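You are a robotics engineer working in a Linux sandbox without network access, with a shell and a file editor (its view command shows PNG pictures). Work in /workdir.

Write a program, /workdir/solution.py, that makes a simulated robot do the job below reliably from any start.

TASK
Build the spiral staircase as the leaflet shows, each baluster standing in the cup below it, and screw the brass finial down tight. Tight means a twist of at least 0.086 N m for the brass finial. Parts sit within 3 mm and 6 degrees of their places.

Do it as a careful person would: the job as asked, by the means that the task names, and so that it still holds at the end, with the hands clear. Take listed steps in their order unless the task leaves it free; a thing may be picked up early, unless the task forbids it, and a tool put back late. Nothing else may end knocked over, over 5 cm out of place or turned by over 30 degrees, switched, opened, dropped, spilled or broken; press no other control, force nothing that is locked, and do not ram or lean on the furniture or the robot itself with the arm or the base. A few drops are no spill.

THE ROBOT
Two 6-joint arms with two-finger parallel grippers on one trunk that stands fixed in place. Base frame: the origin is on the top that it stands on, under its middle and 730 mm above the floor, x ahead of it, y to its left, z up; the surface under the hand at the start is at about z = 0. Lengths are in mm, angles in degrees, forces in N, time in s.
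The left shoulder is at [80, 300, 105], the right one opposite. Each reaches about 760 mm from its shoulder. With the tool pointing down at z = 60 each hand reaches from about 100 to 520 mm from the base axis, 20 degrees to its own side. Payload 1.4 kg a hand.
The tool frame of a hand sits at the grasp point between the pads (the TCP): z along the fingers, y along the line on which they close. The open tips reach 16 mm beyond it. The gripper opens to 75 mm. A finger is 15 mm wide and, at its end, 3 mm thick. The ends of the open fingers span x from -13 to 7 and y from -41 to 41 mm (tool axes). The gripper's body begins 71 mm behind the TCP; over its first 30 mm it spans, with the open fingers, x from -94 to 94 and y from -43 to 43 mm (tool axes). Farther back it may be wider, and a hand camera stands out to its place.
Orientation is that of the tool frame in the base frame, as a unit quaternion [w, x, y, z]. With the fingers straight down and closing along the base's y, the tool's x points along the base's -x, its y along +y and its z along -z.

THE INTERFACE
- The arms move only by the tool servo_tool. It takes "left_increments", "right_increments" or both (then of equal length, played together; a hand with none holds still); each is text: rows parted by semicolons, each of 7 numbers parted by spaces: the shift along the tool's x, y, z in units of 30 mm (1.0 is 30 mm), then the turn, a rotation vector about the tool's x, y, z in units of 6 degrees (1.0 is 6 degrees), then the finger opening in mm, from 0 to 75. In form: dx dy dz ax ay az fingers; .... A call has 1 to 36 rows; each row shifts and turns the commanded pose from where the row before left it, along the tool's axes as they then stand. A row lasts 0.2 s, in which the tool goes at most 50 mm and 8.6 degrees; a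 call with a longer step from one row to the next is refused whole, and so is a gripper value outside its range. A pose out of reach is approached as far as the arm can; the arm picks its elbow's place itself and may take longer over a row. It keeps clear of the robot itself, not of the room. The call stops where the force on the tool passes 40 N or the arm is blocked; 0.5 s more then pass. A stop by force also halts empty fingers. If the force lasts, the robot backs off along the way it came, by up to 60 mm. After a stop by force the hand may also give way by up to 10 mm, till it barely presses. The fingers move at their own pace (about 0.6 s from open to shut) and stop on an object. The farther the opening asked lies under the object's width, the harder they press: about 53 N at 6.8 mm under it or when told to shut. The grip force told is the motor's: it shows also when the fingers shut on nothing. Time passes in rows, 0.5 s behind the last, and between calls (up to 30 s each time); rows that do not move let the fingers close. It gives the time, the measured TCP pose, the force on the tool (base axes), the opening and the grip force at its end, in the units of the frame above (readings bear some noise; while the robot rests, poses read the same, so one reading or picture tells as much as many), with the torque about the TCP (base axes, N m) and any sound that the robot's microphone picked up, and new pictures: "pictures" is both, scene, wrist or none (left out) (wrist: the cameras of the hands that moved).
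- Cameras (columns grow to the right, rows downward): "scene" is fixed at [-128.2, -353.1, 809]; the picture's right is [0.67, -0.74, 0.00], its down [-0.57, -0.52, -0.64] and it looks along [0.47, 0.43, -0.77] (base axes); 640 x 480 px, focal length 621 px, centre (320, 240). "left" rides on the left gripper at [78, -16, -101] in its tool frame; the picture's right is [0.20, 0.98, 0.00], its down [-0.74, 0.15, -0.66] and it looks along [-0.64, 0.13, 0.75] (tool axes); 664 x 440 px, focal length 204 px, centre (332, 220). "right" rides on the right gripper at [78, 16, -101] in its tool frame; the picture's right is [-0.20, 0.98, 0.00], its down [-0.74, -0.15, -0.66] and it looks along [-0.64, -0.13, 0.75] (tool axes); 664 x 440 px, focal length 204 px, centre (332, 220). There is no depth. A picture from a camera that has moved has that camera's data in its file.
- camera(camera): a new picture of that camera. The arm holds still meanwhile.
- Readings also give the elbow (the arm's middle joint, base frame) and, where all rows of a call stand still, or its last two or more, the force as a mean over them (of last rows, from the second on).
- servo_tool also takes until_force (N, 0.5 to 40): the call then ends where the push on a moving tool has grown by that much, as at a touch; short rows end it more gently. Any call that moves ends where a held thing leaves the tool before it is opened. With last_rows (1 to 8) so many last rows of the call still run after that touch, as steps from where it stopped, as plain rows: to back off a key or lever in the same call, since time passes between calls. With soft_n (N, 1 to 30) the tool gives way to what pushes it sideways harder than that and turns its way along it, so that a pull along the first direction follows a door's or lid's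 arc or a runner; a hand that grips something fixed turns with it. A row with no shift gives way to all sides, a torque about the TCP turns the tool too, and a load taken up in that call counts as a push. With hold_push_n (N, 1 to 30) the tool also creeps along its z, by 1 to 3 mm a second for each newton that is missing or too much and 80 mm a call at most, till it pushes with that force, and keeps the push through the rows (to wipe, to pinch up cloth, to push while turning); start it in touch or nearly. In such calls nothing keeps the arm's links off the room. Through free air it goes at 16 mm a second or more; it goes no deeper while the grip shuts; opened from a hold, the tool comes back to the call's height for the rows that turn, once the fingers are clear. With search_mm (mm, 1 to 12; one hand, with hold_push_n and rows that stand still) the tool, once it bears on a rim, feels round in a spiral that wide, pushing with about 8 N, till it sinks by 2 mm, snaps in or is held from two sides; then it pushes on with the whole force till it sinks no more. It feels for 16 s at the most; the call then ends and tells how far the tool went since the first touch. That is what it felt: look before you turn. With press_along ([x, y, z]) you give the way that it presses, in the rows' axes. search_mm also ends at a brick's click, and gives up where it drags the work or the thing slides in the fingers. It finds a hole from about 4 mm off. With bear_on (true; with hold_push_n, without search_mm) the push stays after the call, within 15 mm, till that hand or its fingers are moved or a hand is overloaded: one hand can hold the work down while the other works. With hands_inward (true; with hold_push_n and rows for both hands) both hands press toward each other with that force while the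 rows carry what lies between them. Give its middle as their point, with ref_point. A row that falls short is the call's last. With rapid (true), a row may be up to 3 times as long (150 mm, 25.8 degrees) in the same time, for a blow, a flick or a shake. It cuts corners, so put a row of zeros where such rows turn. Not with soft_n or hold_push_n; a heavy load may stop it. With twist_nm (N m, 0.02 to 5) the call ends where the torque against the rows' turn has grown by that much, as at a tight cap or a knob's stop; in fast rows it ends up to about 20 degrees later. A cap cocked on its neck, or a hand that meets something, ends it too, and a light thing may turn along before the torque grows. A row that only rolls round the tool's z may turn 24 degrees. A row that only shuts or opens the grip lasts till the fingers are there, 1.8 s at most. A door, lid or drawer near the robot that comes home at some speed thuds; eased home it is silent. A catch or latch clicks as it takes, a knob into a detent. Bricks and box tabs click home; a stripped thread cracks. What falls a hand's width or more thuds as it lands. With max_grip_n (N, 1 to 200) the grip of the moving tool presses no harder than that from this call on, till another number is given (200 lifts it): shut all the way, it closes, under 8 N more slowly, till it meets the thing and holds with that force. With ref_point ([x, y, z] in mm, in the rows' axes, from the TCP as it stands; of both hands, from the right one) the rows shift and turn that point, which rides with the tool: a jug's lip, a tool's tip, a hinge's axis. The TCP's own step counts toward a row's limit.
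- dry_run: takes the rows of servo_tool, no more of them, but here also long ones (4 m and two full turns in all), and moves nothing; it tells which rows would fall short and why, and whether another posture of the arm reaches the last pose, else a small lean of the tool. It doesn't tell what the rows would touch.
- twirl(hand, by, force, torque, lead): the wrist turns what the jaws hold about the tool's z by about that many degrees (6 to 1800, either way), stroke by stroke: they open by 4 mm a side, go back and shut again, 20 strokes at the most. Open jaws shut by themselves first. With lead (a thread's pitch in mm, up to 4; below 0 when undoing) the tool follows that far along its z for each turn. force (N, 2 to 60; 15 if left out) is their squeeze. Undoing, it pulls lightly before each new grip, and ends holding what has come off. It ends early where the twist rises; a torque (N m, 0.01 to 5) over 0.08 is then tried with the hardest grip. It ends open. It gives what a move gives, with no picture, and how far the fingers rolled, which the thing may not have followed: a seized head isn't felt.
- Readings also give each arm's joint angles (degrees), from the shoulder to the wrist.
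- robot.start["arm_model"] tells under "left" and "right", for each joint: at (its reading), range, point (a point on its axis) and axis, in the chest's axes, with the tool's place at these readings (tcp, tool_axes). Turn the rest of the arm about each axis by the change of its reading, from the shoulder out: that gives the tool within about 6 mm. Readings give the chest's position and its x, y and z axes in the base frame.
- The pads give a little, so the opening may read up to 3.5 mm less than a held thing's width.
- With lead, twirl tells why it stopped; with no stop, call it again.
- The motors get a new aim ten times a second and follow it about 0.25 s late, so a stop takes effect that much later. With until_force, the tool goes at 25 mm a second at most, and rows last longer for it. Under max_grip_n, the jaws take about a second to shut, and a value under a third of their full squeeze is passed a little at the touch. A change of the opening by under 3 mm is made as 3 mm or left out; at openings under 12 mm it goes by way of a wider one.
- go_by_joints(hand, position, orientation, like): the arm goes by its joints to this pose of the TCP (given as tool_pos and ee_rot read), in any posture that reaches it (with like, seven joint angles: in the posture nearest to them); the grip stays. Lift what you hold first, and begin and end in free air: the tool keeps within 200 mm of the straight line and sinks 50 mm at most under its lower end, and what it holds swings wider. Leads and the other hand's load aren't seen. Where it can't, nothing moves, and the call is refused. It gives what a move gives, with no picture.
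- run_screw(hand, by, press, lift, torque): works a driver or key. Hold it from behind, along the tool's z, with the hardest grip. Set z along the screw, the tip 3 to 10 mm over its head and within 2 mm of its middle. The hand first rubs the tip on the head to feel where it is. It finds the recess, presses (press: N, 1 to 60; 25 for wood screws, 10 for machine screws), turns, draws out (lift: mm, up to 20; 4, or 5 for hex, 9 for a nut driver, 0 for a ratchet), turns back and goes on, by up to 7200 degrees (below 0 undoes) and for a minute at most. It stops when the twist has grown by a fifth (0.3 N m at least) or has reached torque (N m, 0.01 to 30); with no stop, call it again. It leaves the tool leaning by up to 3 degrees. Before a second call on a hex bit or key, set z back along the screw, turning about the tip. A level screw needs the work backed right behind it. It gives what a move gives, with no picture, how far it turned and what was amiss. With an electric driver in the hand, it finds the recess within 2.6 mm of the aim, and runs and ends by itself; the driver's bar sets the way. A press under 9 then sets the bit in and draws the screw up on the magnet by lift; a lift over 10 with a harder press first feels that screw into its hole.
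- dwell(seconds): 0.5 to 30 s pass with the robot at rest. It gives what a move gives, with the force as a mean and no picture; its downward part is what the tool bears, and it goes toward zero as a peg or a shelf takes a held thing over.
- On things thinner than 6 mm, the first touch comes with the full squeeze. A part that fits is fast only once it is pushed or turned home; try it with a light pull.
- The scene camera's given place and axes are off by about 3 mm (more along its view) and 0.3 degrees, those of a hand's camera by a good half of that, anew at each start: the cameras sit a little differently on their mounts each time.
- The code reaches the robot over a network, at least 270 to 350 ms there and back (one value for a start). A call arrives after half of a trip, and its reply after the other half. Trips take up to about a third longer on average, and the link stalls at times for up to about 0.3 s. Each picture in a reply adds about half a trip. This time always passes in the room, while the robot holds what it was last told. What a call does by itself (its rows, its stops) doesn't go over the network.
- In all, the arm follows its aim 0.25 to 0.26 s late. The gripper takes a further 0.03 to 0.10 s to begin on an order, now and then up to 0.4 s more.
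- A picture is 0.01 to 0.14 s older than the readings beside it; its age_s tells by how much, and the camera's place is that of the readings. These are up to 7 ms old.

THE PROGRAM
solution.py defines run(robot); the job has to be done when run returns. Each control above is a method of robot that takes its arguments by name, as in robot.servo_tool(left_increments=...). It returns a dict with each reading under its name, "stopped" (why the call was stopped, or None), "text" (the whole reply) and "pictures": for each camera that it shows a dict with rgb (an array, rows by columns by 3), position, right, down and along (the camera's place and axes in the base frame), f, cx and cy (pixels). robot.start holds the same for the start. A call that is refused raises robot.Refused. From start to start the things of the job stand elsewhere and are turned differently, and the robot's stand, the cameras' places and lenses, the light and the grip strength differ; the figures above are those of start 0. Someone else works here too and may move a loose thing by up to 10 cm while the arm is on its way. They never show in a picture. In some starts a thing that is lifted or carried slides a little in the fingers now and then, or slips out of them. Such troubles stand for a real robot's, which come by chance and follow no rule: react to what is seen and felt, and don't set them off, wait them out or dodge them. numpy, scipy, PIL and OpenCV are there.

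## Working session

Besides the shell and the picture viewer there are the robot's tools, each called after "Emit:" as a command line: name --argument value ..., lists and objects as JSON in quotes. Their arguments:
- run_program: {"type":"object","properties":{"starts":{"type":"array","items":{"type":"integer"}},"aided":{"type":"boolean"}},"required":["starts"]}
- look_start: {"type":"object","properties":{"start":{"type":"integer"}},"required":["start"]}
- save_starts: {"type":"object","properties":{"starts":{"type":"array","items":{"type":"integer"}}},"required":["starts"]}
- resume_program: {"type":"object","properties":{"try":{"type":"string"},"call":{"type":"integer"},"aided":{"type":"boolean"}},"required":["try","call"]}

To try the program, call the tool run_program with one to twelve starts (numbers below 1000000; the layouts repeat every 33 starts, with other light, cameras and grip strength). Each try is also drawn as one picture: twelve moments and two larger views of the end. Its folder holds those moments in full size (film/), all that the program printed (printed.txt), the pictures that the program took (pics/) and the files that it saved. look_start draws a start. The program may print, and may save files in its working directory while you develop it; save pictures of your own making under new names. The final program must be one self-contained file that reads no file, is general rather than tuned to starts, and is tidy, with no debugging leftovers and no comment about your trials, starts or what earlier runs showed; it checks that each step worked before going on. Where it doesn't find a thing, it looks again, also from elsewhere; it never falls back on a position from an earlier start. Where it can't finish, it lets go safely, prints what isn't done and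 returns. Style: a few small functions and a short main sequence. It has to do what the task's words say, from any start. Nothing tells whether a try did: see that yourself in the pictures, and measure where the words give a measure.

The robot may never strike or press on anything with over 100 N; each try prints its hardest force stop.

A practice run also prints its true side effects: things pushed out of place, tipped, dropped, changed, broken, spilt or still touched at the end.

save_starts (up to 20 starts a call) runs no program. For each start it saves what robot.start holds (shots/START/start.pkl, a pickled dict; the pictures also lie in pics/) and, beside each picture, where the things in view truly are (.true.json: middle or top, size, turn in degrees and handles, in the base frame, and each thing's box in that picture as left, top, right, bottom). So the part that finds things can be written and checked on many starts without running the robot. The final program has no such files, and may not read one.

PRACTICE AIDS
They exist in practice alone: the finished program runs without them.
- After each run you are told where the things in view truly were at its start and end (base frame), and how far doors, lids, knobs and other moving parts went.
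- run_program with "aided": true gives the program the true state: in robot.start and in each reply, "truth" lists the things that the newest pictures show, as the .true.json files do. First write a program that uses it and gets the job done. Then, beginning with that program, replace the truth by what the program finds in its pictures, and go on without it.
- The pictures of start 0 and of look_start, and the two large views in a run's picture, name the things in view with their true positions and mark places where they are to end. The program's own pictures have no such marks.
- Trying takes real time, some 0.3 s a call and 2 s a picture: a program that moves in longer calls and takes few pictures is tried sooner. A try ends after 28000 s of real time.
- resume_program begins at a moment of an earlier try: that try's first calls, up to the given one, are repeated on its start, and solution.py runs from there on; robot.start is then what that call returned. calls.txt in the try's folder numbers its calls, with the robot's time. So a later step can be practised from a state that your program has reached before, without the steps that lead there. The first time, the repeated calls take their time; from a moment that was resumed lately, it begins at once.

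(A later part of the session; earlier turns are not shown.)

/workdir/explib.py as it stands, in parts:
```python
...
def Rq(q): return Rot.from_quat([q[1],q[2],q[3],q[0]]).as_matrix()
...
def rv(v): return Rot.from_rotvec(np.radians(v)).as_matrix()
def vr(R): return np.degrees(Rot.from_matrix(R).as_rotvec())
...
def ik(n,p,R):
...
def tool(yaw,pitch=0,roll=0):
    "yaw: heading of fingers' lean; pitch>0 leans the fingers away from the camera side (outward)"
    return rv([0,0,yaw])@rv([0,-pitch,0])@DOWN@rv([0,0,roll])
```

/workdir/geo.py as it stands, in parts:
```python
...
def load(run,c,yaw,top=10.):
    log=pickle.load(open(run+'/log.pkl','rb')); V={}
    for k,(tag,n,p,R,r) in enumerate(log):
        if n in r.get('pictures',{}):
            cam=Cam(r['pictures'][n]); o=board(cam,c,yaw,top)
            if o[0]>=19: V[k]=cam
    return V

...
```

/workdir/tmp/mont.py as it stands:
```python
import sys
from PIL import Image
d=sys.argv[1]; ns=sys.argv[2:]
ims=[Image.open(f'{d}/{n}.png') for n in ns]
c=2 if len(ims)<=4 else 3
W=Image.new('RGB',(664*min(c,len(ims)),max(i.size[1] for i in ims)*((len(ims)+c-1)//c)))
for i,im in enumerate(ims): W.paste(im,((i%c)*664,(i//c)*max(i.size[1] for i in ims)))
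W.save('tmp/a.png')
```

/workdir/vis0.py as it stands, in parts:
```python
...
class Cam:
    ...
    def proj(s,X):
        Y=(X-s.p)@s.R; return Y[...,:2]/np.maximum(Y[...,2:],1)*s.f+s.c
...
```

```bash
cd /workdir; cat > tmp/plot.py <<'E'
import numpy as np, cv2
from PIL import Image
def plot(panels,name='tmp/a.png',W=520,Hh=300,cols=3):
    tiles=[]
    for title,series in panels:
        im=np.full((Hh,W,3),255,'uint8')
        X=np.concatenate([np.asarray(s[0],float) for s in series]); Y=np.concatenate([np.asarray(s[1],float) for s in series])
        x0,x1,y0,y1=X.min(),X.max()+1e-9,Y.min(),Y.max()+1e-9
        f=lambda x,y:(int(45+(x-x0)/(x1-x0)*(W-55)),int(Hh-22-(y-y0)/(y1-y0)*(Hh-45)))
        for t in np.linspace(0,1,5):
            y=y0+t*(y1-y0); cv2.line(im,f(x0,y),f(x1,y),(225,225,225)); cv2.putText(im,'%.2f'%y,(0,f(x0,y)[1]),0,.35,(0,0,0))
            x=x0+t*(x1-x0); cv2.putText(im,'%.1f'%x,(f(x,y0)[0]-12,Hh-6),0,.35,(0,0,0))
        for i,s in enumerate(series):
            c=[(200,0,0),(0,0,220),(0,150,0),(200,120,0),(150,0,150),(0,150,150)][i%6]
            P=[f(x,y) for x,y in zip(s[0],s[1])]
            for p in P: cv2.circle(im,p,2,c,-1)
            if len(s)<3:
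                for a,b in zip(P,P[1:]): cv2.line(im,a,b,c)
        cv2.putText(im,title,(50,14),0,.5,(0,0,0)); tiles.append(im)
    cols=min(cols,len(tiles))
    while len(tiles)%cols: tiles.append(tiles[0]*0+255)
    Image.fromarray(np.vstack([np.hstack(tiles[i:i+cols]) for i in range(0,len(tiles),cols)])).save(name)
E
cat > tmp/t.py <<'E'
import sys; sys.path[:0]=['.','tmp']
from explib import *; from plot import plot
log=pickle.load(open('runs/010_start22/log.pkl','rb'))[3:]
C=np.array([ik('left',l[2],l[3]) for l in log]); Q=np.array([np.delete(l[4]['left_joint angles'],2) for l in log])
Q2=np.array([ik('left',l[4]['left_tool_pos'],Rq(l[4]['left_ee_rot'])) for l in log])
n=np.arange(len(C))
plot([('J%d'%(j+1),[(n,C[:,j]),(n,Q[:,j])]) for j in range(6)],W=760,cols=2)
print((Q-Q2).std(0),log[5][4]['left_joint angles'],log[5][4]['left_ee_rot'], [l[4]['time_s'] for l in log[:5]])
E
python3 tmp/t.py
```

```text
[0.05 0.05 0.07 0.06 0.08 0.06] [23.6, -20.3, 0.0, 91.0, 69.2, 92.3, 2.9] [0.338, 0.162, 0.925, -0.06] [5.9, 6.9, 7.9, 8.9, 10.0]
```

View /workdir/tmp/a.png

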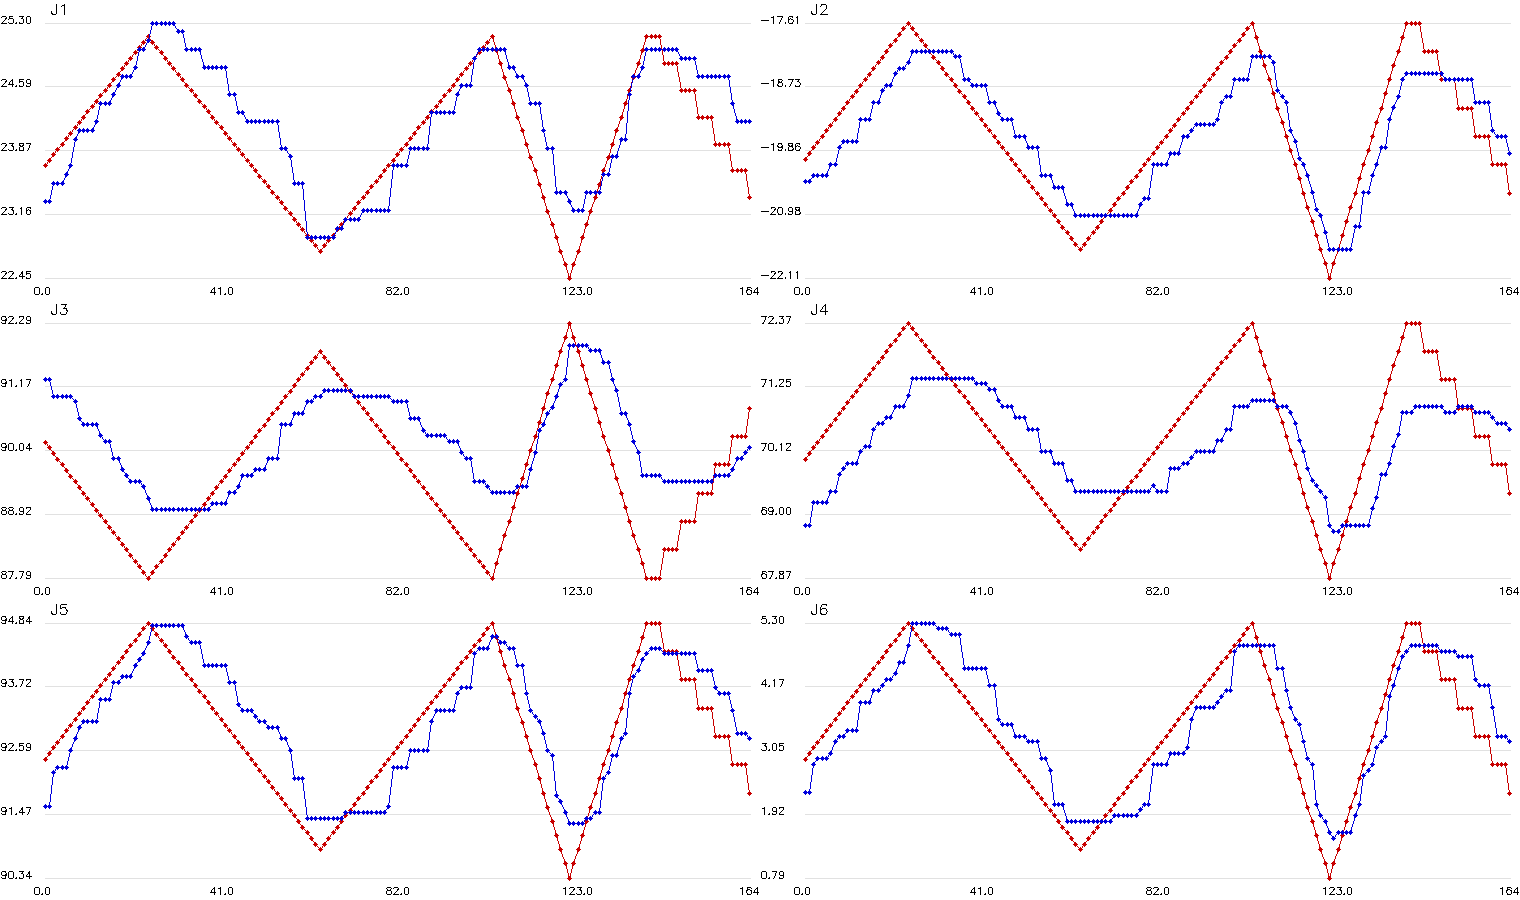

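```bash
cd /workdir
cat tmp/g1.py; echo ------; cat tmp/g2.py; echo ------; cat tmp/g3.py; python3 tmp/mont.py runs/007_start22/pics 081_right 082_right 085_right 086_right
```

```text
import sys; sys.path.insert(0,'.')
from geo import *
V=load('runs/005_start11',[398,123],-69,12)
P=dict(x=361,y=-2,z=5,yaw=-90,hr=8.5,hh=16,br=3,Rb=61,rb=2,zt=70,kr=3,ra=-27,rz=52,rz0=67,rr=1.7,cr=4.5,cz=19,ca=30,cb=2.5,R=68,a0=-4,a1=35,pz=16,rR=61,cR=61)
def tread(P,i):
    g=P.get; B=pol(g('Rb'),0,0)
    pr=[('rod',[0,0,0],[0,0,g('hh')],g('hr'),4),('ring',[0,0,g('hh')],g('hr')),('ring',[0,0,g('hh')],g('br')),('front',[0,0,0],g('hr')),
        ('rod',B+[0,0,18],B+[0,0,62],g('rb')),('ball',B+[0,0,g('zt')],g('kr')),('rod',B+[0,0,g('rz0')],pol(g('rR'),g('ra'),g('rz')),g('rr')),
        ('back',pol(g('cR'),g('ca'),g('cz')),g('cr')),('front',pol(g('cR'),g('ca'),g('pz')),g('cr'))]
    return pr,(rv([0,0,g('yaw')]),np.array([g('x'),g('y'),g('z')]))
views=[V[k] for k in [64,65,67,68,69,73,74,76,77,72]]
P=fit(tread,P,['x','y','z','yaw'],views,ks=(6,4,3))
P=fit(tread,P,['x','y','z','yaw','hr','hh','br','Rb','rb','zt','kr','rz','rz0','rr','cr','cz','ca','rR','cR','pz'],views)
show(tread,P,views,idx=[0,1,2,3,5,6,7,8])
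------
import sys; sys.path.insert(0,'.')
from geo import *
V=load('runs/005_start11',[398,123],-69,12)
P=dict(x=398,y=123,z=12,yaw=-69,pr=2.8,pt=206,th=12,hw=78,ca=-90,cR=61,cr=4.7,cz=3,na=-120,nR=61,nr=7.5,nz=8,nb=3.5,cb=2.5,tr=1.5,px=0,py=0)
def base(P,i):
    g=P.get; w=g('hw')
    pr=[('rod',[0,0,0],[g('px'),g('py'),190],g('pr'),14),('line',[-w,-w,0],[w,-w,0]),('line',[w,-w,0],[w,w,0]),('line',[-w,w,0],[w,w,0]),('line',[-w,-w,0],[-w,w,0]),
      ('line',[-w,-w,-g('th')],[w,-w,-g('th')]),('line',[w,-w,-g('th')],[w,w,-g('th')]),
      ('back',pol(g('cR'),g('ca'),g('cz')),g('cr')),('front',pol(g('cR'),g('ca'),0),g('cr')),
      ('back',pol(g('nR'),g('na'),g('nz')),g('nr')),('front',pol(g('nR'),g('na'),0),g('nr')),('back',[g('px'),g('py'),g('pt')],g('tr'))]
    return pr,(rv([0,0,g('yaw')]),np.array([g('x'),g('y'),g('z')]))
views=[V[k] for k in V]; print(list(V))
def tri(obs):
    A=np.zeros((3,3));b=np.zeros(3)
    for k,uv in obs:
        d=V[k].ray(uv); M=np.eye(3)-np.outer(d,d); A+=M; b+=M@V[k].p
    return np.linalg.solve(A,b)
def onz(k,uv,z):
    d=V[k].ray(uv); X=V[k].p+d*(z-V[k].p[2])/d[2]; Y=rv([0,0,69])@(X-[398,123,12]); return np.hypot(*Y[:2]).round(1),np.degrees(np.arctan2(Y[1],Y[0])).round(1)
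print(onz(64,(447,76),14),onz(64,(494,30),16),onz(67,(507,80),14),onz(67,(576,54),16))
P['nR'],P['na']=onz(67,(576,54),16); P['cR'],P['ca']=onz(67,(507,80),14)
P=fit(base,P,['pr','pt','th','hw','ca','cR','cr','cz','na','nR','nr','nz','px','py'],views,ks=(4,3,2,1.5))
def cups(P,i):
    pr,T=base(P,i); return pr[7:11],T
def tip(P,i):
    pr,T=base(P,i); return [pr[11],('rod',[0,0,185],[0,0,206],P['pr'])],T
show(cups,P,views,'tmp/a.png',idx=[0,1,2,4,5,6])
show(tip,P,views,'tmp/b.png',idx=[5,6,7,8,13,14,15,16],S=300)
Image.fromarray(np.vstack([np.array(Image.open('tmp/a.png').resize((1200,600))),np.array(Image.open('tmp/b.png'))])).save('tmp/a.png')
------
import sys; sys.path.insert(0,'.')
from geo import *
V=load('runs/006_start1',[376,416],90,14); print(list(V))
P=dict(x=386,y=538,z=5,yaw=90,hr=9,hh=17,br=3,Rb=61,rb=1.8,zt=73,kr=2.6,ra=-27,rz=55.7,rz0=70.5,rr=1.5,rR=62,a1=28,a2=56,a3=84,hz=70.5,R=68,p0=-4,p1=90,pz=17)
def land(P,i):
    g=P.get; B=[pol(g('Rb'),a,0) for a in (0,g('a1'),g('a2'),g('a3'))]
    pr=[('back',[0,0,g('hh')],g('hr')),('ring',[0,0,g('hh')],g('br')),
        ('rod',B[0]+[0,0,g('rz0')],pol(g('rR'),g('ra'),g('rz')),g('rr')),('line',pol(12,g('p0'),17),pol(68,g('p0'),17)),('line',pol(12,g('p1'),17),pol(68,g('p1'),17))]
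    for a,b in zip(B,B[1:]): pr+=[('rod',a+[0,0,g('hz')],b+[0,0,g('hz')],g('rr'))]
    for b in B: pr+=[('rod',b+[0,0,18],b+[0,0,66],g('rb')),('back',b+[0,0,g('zt')],g('kr'))]
    return pr,(rv([0,0,g('yaw')]),np.array([g('x'),g('y'),g('z')]))
views=[V[k] for k in V if k<=7]
P=fit(land,P,['x','y','z','yaw'],views,ks=(6,4,3))
for it in range(4):
    P=fit(land,P,['x','y','z','yaw','a1','a2','a3','hz','Rb','rz0','rz','rR','br','hr','rb','rr','p0','p1'],views,ks=(3,2) if it<2 else (1.5,))
    refit_cams(land,P,views,3 if it<2 else 1.5)
show(land,P,views,cols=6,S=280,name='tmp/b.png')
P=dict(x=242,y=420,z=5,sr=6.5,sh=56,sb=3.2,nx=242,ny=370,nr=3.5,nt=63,nc=4.5,hz=13,hr=6)
def sl(P,i):
    g=P.get; a=np.array([g('x'),g('y'),0]); b=np.array([g('nx'),g('ny'),0])
    return [('rod',a+[0,0,5],a+[0,0,61],g('sr')),('ring',a+[0,0,5+g('sh')],g('sr')),('ring',a+[0,0,5+g('sh')],g('sb')),('front',a+[0,0,g('z')],g('sr')),
      ('rod',b+[0,0,15],b+[0,0,65],g('nr')),('ring',b+[0,0,5+g('nt')],g('nc')),('front',b+[0,0,g('hz')],g('nr'))],(np.eye(3),np.zeros(3))
views=[V[k] for k in V if 8<=k<=12]
for it in range(3):
    P=fit(sl,P,list(P),views,ks=(4,3,2) if it<1 else (1.5,)); refit_cams(sl,P,views,2)
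show(sl,P,views,cols=4,S=420,name='tmp/c.png',idx=[0,1,2,3])
Image.fromarray(np.vstack([np.array(Image.open('tmp/b.png'))[:280],np.array(Image.open('tmp/c.png'))])).save('tmp/c.png')
```

View /workdir/tmp/a.png

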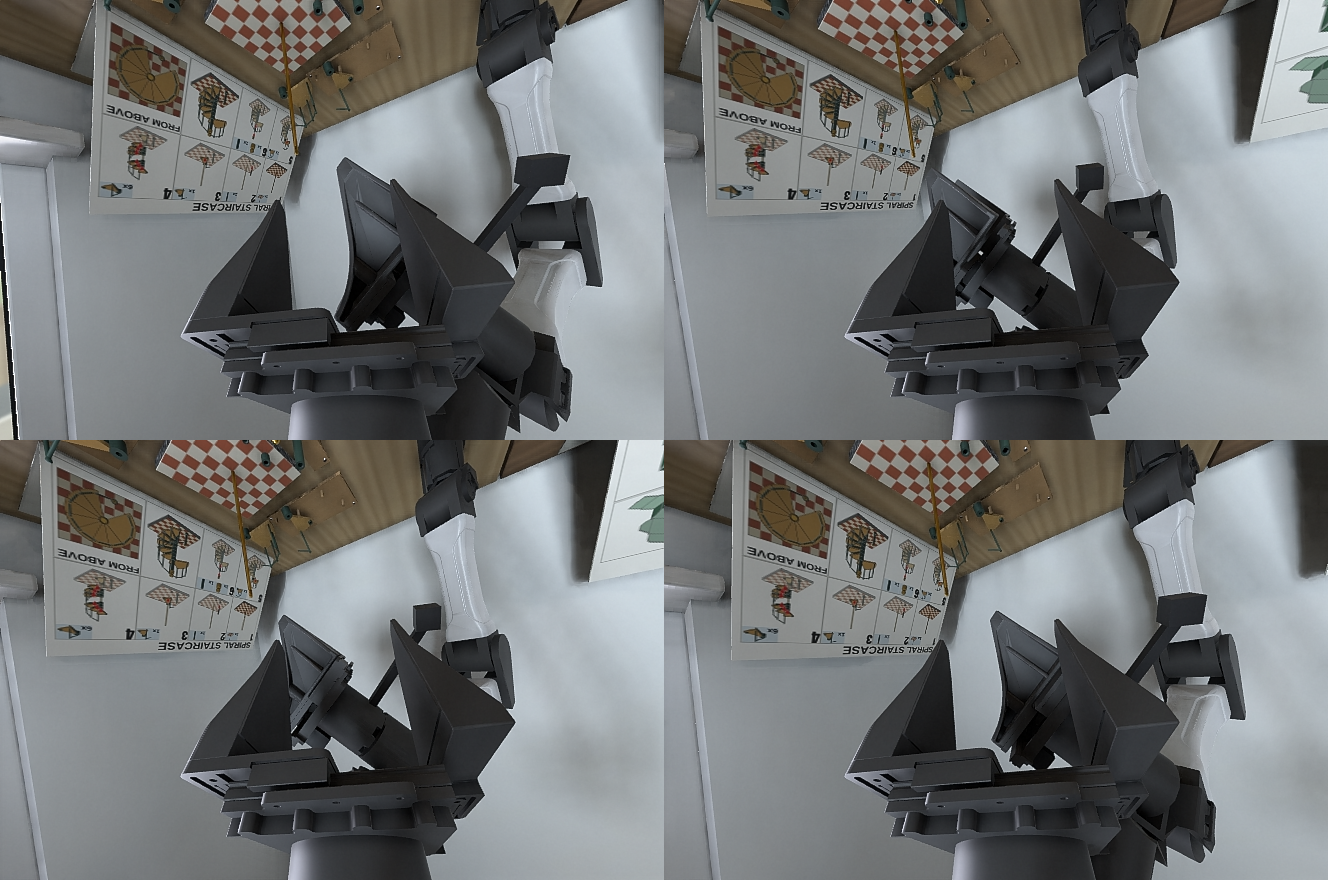

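```bash
cd /workdir; cat > tmp/t.py <<'E'
import sys,json; sys.path[:0]=['.','tmp']
from vis0 import *
tiles=[]
for nm in ('081','085','086'):
    P=json.load(open(f'runs/007_start22/pics/{nm}_right.json')); P['rgb']=np.array(Image.open(f'runs/007_start22/pics/{nm}_right.png').convert('RGB'))
    c=Cam(P); R=tool(-20,45); p=np.array([260,60,290.])
    print(nm,(c.p-p)@R)
    x,z=np.meshgrid(np.arange(-130,110,.5),np.arange(50,-200,-.5))
    X=np.stack([x,0*x,z],-1)@R.T+p; uv=c.proj(X).astype('float32')
    im=cv2.remap(P['rgb'],uv[...,0],uv[...,1],cv2.INTER_CUBIC); im=((im/255.)**.6*255).astype('uint8')
    for k in range(-120,110,20):
        cv2.line(im,((k+130)*2,0),((k+130)*2,500),(255,0,0) if k==0 else (0,160,255),1); cv2.putText(im,str(k),((k+130)*2,10),0,.35,(0,0,0))
    for k in range(40,-200,-20):
        cv2.line(im,(0,(50-k)*2),(480,(50-k)*2),(255,0,0) if k==0 else (0,160,255),1); cv2.putText(im,str(k),(0,(50-k)*2),0,.35,(0,0,0))
    tiles.append(im)
Image.fromarray(np.hstack(tiles)).save('tmp/a.png')
E
python3 tmp/t.py
```

```text
081 [ -15.03 -212.41  -45.21]
085 [  24.88 -235.51  -90.93]
086 [ -10.58 -210.66  -50.09]
```

View /workdir/tmp/a.png

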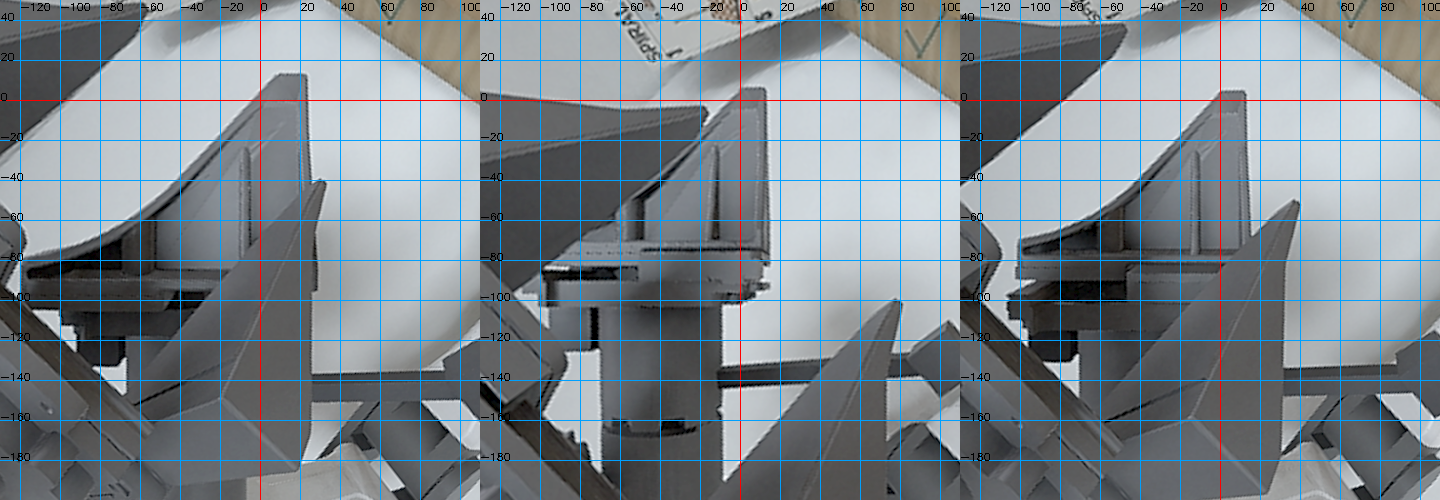

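```bash
cd /workdir
python3 - <<'E'
from PIL import Image
W=Image.new('RGB',(332*5,220*7))
for s in range(33):
    W.paste(Image.open(f'shots/{s}/pics/000_left.png').convert('RGB').resize((332,220),Image.LANCZOS).rotate(180),((s%5)*332,(s//5)*220))
W.save('tmp/a.png')
E
```

```text
(no output)
```

View /workdir/tmp/a.png

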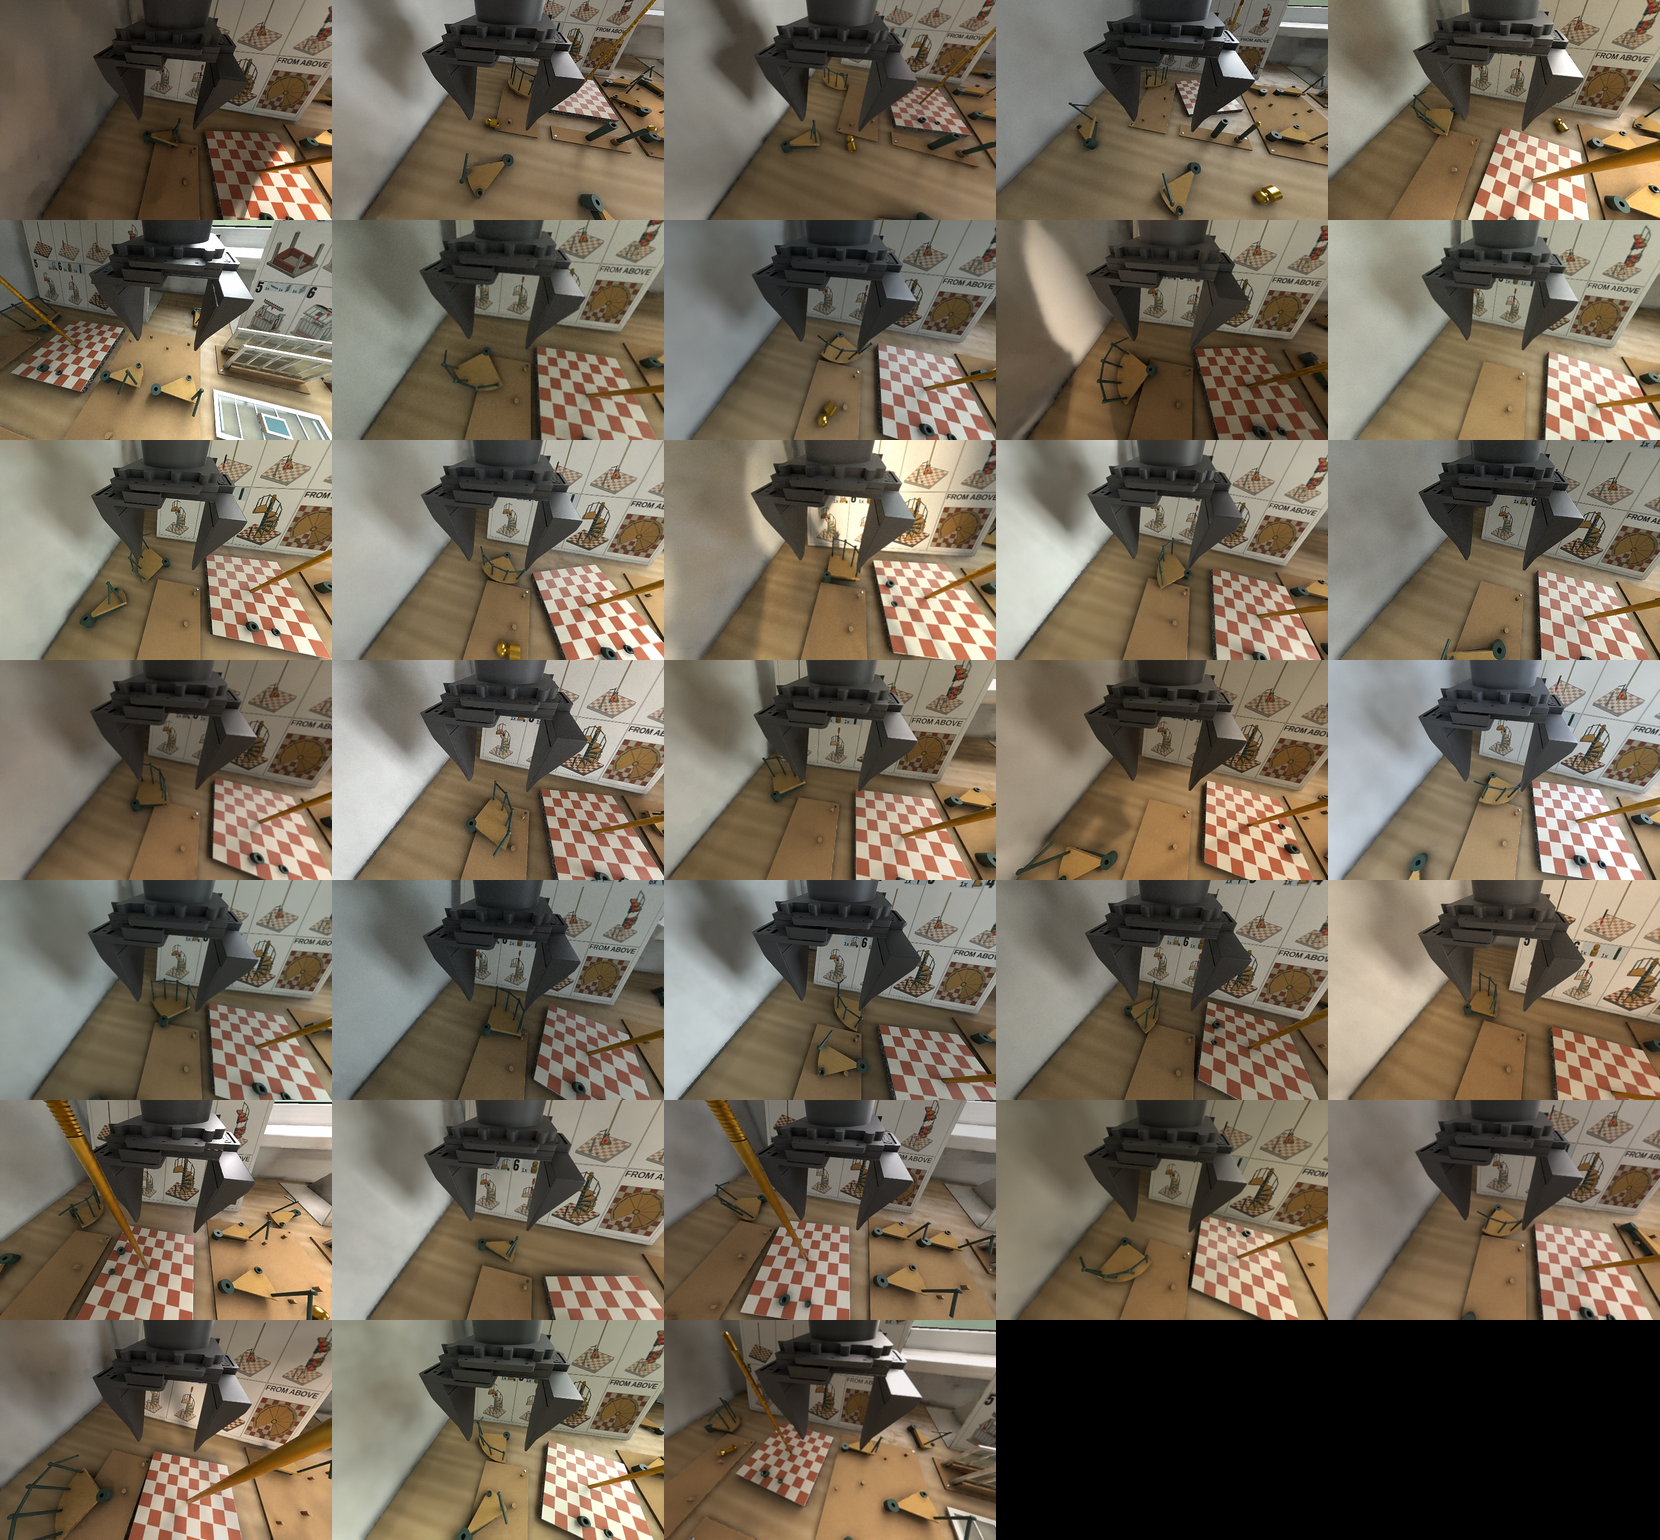

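```bash
cd /workdir; cat > tmp/t.py <<'E'
import sys,json; sys.path[:0]=['.','tmp']
from vis0 import *
tiles=[]
for nm,op in (('runs/007_start22/pics/083_left',0),('runs/007_start22/pics/077_left',75)):
    P=json.load(open(nm+'.json')); P['rgb']=np.array(Image.open(nm+'.png').convert('RGB'))
    c=Cam(P); c.p=np.array([78.3,-16.5,-101]); c.R=rv([-34.4,-28,74.7])
    im=cv2.resize(P['rgb'][120:360,200:480],None,fx=3,fy=3,interpolation=cv2.INTER_CUBIC); im=((im/255.)**.55*255).astype('uint8')
    for s in (1,-1):
      for x,col in ((7,(255,0,0)),(-6,(0,255,0))):
        for z in (16,8,0,-10,-20,-40,-60):
            u=(c.proj(np.array([x,s*op/2,z]))-[200,120]+.5)*3
            cv2.circle(im,(int(u[0]),int(u[1])),3 if z==0 else 2,col,-1)
    tiles.append(im[::-1,::-1])
Image.fromarray(np.hstack(tiles)).save('tmp/a.png')
E
python3 tmp/t.py
```

```text
(no output)
```

View /workdir/tmp/a.png

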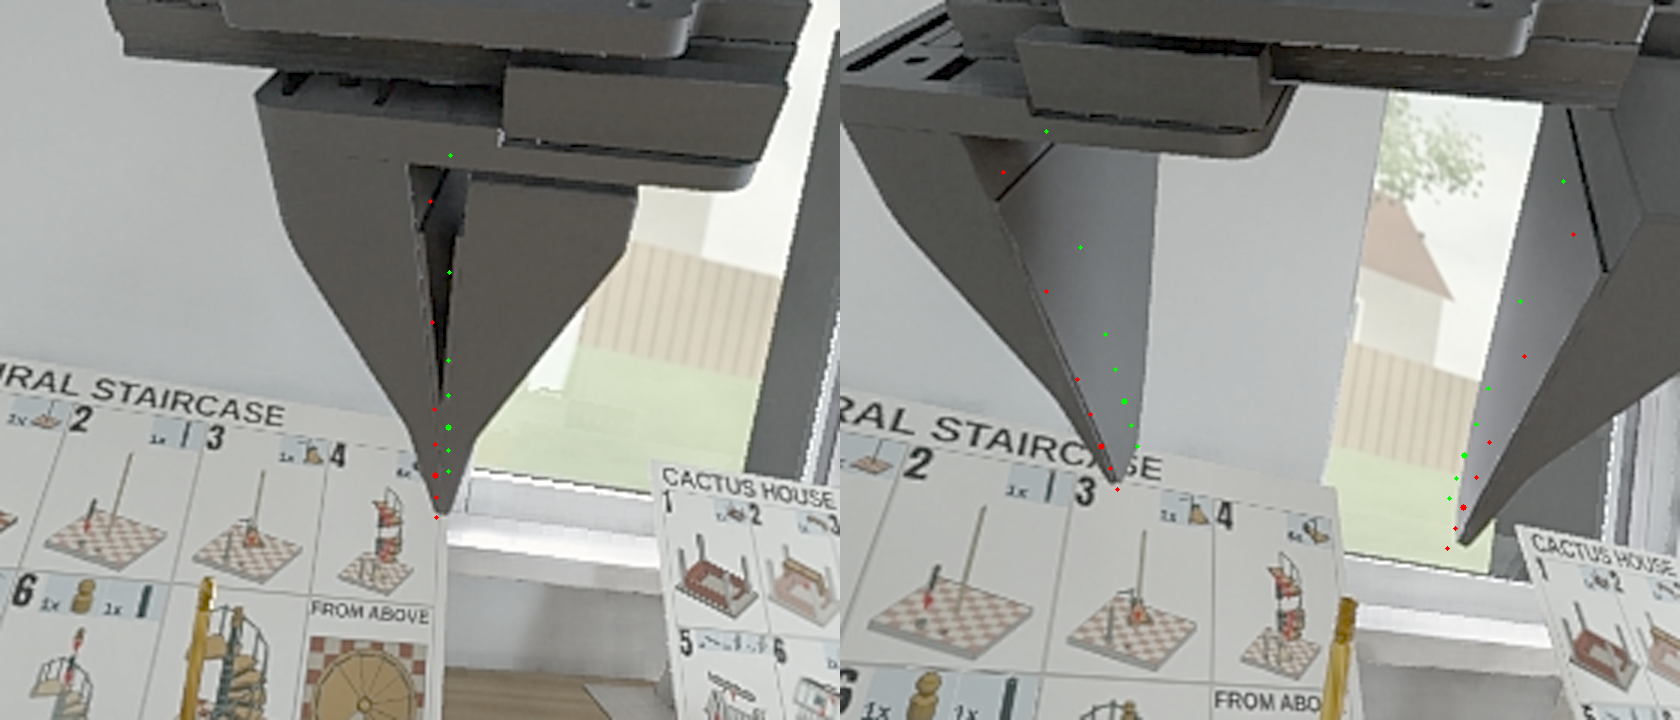

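```bash
cd /workdir; cat > tmp/cal.py <<'E'
import sys,json; sys.path[:0]=['.','tmp']
from geo import *
def P4(R,p): T=np.eye(4); T[:3,:3]=R; T[:3,3]=p; return T
def grav(q):
    a2=np.radians(q[1]); a3=np.radians(q[1]+q[2]-90); a4=np.radians(q[1]+q[2]+q[3]-180)
    t4=-np.sin(a4)*.12*1.3; t3=t4+np.cos(a3)*.25*1.8; t2=t3+np.sin(a2)*.264*3
    return np.array([0,t2,t3,t4,np.sin(np.radians(q[4]-90))*.05,0])*9.8
for run,c,yaw in (('runs/004_start7',None,None),('runs/005_start11',[398,123],-69),('runs/006_start1',[376,416],90)):
    if c is None:
        t=[t for t in json.load(open('shots/7/pics/000_scene.true.json'))['things'] if 'base' in t['name']][0]; c=t['centre'][:2]; yaw=t['yaw']
    log=pickle.load(open(run+'/log.pkl','rb')); V=load(run,c,yaw,14.)
    ks=[k for k in V if log[k][1]=='left']
    Q=np.array([np.delete(log[k][4]['left_joint angles'],2) for k in ks]); C=np.array([ik('left',log[k][2],log[k][3]) for k in ks]); Tm=[P4(V[k].R,V[k].p) for k in ks]
    M=[]
    for k in ks:
        r=log[k][4]; c0=Cam(r['pictures']['left']); M.append(np.linalg.inv(P4(Rq(r['left_ee_rot']),r['left_tool_pos']))@P4(c0.R,c0.p))
    M0=P4(Rot.from_matrix([m[:3,:3] for m in M]).mean().as_matrix(),np.mean([m[:3,3] for m in M],0))
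    print(run,len(ks),M0[:3,3],vr(M0[:3,:3]))
    for mode in ('const','grav','grav+lash'):
        def dq(x):
            out=[]
            B=P4(rv([0,0,x[14]]),[x[12],x[13],0]); B=P4(np.eye(3),[*c,0])@B@P4(np.eye(3),[-c[0],-c[1],0])
            for q,cq,T in zip(Q,C,Tm):
                Tt=B@T@np.linalg.inv(M0@P4(rv(x[9:12]),x[6:9]))
                d=ik('left',Tt[:3,3],Tt[:3,:3])-q-x[:6]
                if 'grav' in mode: d=d-x[15:21]*grav(q)
                if 'lash' in mode: d=d-x[21:27]*np.tanh((cq-q)/.2)
                out.append(d)
            return np.array(out)
        f=lambda x:np.r_[dq(x).ravel()/.15,x[:6]/2,x[6:9]/1.5,x[9:12]/.2,x[12:15]/.4,x[15:21]/.5,x[21:]/.5]
        r=least_squares(f,np.zeros(27),loss='soft_l1'); d=dq(r.x)
        print(mode,'sd',d.std(0),'bias',r.x[:6],'mount',r.x[6:12],'\n    g',r.x[15:21],'lash',r.x[21:])
    print(np.c_[Q,d][::max(1,len(Q)//12)])
E
python3 tmp/cal.py
```

```text
runs/004_start7 8 [  77.4   -15.47 -100.69] [-34.26 -27.95  74.76]
const sd [1.27 0.7  1.42 1.76 1.82 1.12] bias [-0.22  2.68 -1.31  1.49 -0.68  1.72] mount [ 4.61  2.76 -4.88 -0.5  -0.16 -0.96] 
    g [0. 0. 0. 0. 0. 0.] lash [0. 0. 0. 0. 0. 0.]
grav sd [1.25 0.69 1.2  1.62 1.82 1.1 ] bias [-0.16  2.11  3.6   1.81 -0.3   1.43] mount [ 3.75  1.72 -4.65 -0.51 -0.17 -1.69] 
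    g [ 0.    0.12 -1.28  1.93 -0.03  0.  ] lash [0. 0. 0. 0. 0. 0.]
grav+lash sd [1.24 0.68 1.11 1.61 1.36 0.9 ] bias [-0.16  1.17  1.88  2.3   0.52  1.05] mount [ 2.27  1.74 -2.95 -1.53 -0.2  -2.  ] 
    g [-0.    0.28 -1.33  2.12  0.15  0.  ] lash [-0.01 -0.51 -2.21  0.1  -1.6   0.43]
[[  1.3   19.3   74.3   87.3   89.5    0.7    0.63  -0.01  -0.02   0.21   0.88   0.34]
 [ 29.3    5.2  112.7   57.    89.5    0.1   -3.38  -0.53   2.68  -3.47  -3.36  -2.05]
 [ 33.3    5.9  116.5   55.7   89.7    2.5    0.95  -0.56   0.55  -0.54   1.4    0.96]
 [ 41.3    1.1  120.5   54.7   90.1  -58.4   -0.27   0.15  -0.42   0.22  -0.85  -0.12]
 [ 26.     3.2  118.3   54.9   89.7   44.2   -0.11   0.2   -0.37   0.03  -0.05  -0.06]
 [ 16.2   13.1  100.9   61.2   89.    35.7   -0.11  -1.72   1.73  -1.78  -0.85   0.02]
 [ 20.3   -0.4  102.9   54.5  104.    37.1    0.04   0.63   0.01   0.03   0.09  -0.97]
 [ 24.6   26.3   73.3   65.1   93.     4.9    0.22   0.1   -0.76   2.47   0.23   0.71]]
runs/005_start11 10 [  78.43  -15.89 -101.06] [-34.42 -27.99  74.72]
const sd [0.27 0.39 1.1  1.14 0.39 0.61] bias [-0.21 -0.33  0.53  0.52  0.16  0.94] mount [-2.04  1.19  0.59  0.11 -0.17 -0.07] 
    g [0. 0. 0. 0. 0. 0.] lash [0. 0. 0. 0. 0. 0.]
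grav sd [0.27 0.36 1.1  1.14 0.38 0.62] bias [-0.22 -0.59 -1.    0.56  0.18  0.97] mount [-2.19  1.15  0.58  0.11 -0.18 -0.07] 
    g [ 0.    0.07  0.31 -0.03 -0.24  0.  ] lash [0. 0. 0. 0. 0. 0.]
grav+lash sd [0.27 0.32 1.1  1.1  0.34 0.51] bias [-0.1  -0.62 -0.32  0.45  0.27  1.09] mount [-1.43  2.16  0.16  0.1  -0.13 -0.06] 
    g [ 0.    0.07  0.22 -0.01 -0.11 -0.  ] lash [-0.05 -0.02 -0.19 -0.24 -0.34 -0.32]
[[  4.    -5.7  103.1   71.9   90.3    3.7   -0.16   0.05  -0.13   0.21  -0.25   0.16]
 [ 29.1  -13.3  109.2   73.4   89.9    0.1    0.18   0.04   0.15  -0.02   0.04   0.08]
 [ 53.1    5.9   92.    72.4   90.1    2.9   -0.17   0.01  -0.14   0.04   0.35  -0.05]
 [ 49.3   32.6   60.4   76.4   90.1   -0.2   -0.33   0.4    0.3   -1.36   0.18   0.03]
 [ 48.    40.9   50.5   74.6   96.3   25.9    0.08  -0.41  -0.23   0.07  -0.01  -0.02]
 [ 53.4   28.9   75.4   54.6  116.5   47.1    0.06   0.16  -0.18   0.05  -0.17  -0.03]
 [ 62.1   21.1   80.8   59.5  119.7   56.3   -0.55  -0.83   3.6   -3.46   0.72  -1.66]
 [ 53.4  -19.7  107.2   58.5  103.9   20.1    0.46   0.12  -0.07   0.28   0.03   0.06]
 [  9.1  -35.1  108.7   62.8   97.2    7.     0.    -0.05   0.15  -0.36  -0.62  -0.22]
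 [ 36.8  -21.7   87.7   75.2  114.7   27.4    0.2   -0.14   0.01   0.07  -0.08   0.16]]
runs/006_start1 16 [  78.28  -17.03 -100.96] [-34.44 -27.96  74.73]
const sd [2.06 3.61 4.02 2.74 1.51 2.35] bias [ 1.42  0.32 -0.32  4.86  1.7  -1.97] mount [ 2.71 -2.77  4.62 -0.1  -0.28 -0.58] 
    g [0. 0. 0. 0. 0. 0.] lash [0. 0. 0. 0. 0. 0.]
grav sd [2.09 3.5  3.99 2.74 1.54 2.35] bias [ 1.55  1.22 -0.57  5.25  1.75 -1.63] mount [ 3.22 -3.79  5.45 -0.18 -0.26 -0.58] 
    g [ 0.   -0.12 -0.05 -0.17 -0.2   0.  ] lash [0. 0. 0. 0. 0. 0.]
grav+lash sd [2.12 3.1  3.72 2.66 1.49 2.36] bias [ 1.89  1.61 -1.72  4.49  1.83 -2.06] mount [ 4.29 -1.76  3.08 -0.39 -0.29 -0.96] 
    g [ 0.   -0.24  0.37 -0.18 -0.38 -0.  ] lash [-0.35 -0.93 -0.57 -0.36 -0.31 -0.23]
[[ -48.5    23.4    71.     78.     83.2   -47.2     0.11    1.74   -0.92    0.69   -0.11    0.27]
 [ -42.8    24.4    72.9    72.7    79.    -50.8    -0.01    1.86    0.06    0.29   -0.06    0.  ]
 [ -47.4    24.7    77.5    67.3    63.6   -64.     -2.64    0.01   -0.17    0.79   -1.49   -1.65]
 [ -40.8    29.6    66.     84.7    74.6  -100.3    -0.11    1.44   -0.25   -0.37   -0.14   -0.41]
 [ -40.7    26.3    74.1    67.2    84.1   -20.8    -0.75   -0.67    1.58   -1.59   -1.82   -2.52]
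 [ -47.1    16.7    82.     71.1    79.8   -45.6     0.4    -0.26    0.59    0.37   -0.03    0.64]
 [ -34.8    -4.2   107.1    65.6    80.8   -34.7     0.8    -0.8     0.11   -0.04    0.52    0.42]
 [ -29.2   -20.5   124.8    54.4    79.    -27.6    -1.12    4.68   -3.42   -2.05    0.09   -1.24]
 [ -32.1   -14.    120.4    65.1    67.3   -69.6     0.04   -0.1     0.06   -0.54    0.21    0.51]
 [ -23.6   -21.9   126.1    51.3    96.     14.1    -4.13    6.4    -6.8     2.21   -3.45   -5.05]
 [ -34.3   -32.5   136.     37.7    67.5   -25.2    -0.59    5.08   -7.89    4.89    2.05   -0.33]
 [ -28.1   -21.2    99.     67.5    79.    -15.5     6.63   -5.63    6.77   -5.94    3.14    6.41]
 [ -22.2    -7.7    88.5    65.9    82.6   -10.5     0.57   -5.15    7.25   -6.67   -1.7     2.83]
 [  -0.5   -18.2   117.5    60.4    89.3    -0.8     0.41   -0.02    0.18    0.06    0.74    0.  ]
 [   1.5    -0.7   106.7    54.9    89.9     1.1     0.3    -1.     -0.12    0.      0.58    1.4 ]
 [  19.7   -21.5   127.8    48.6   115.4    43.2    -0.45    0.07    0.02    0.01   -0.05   -0.95]]
```

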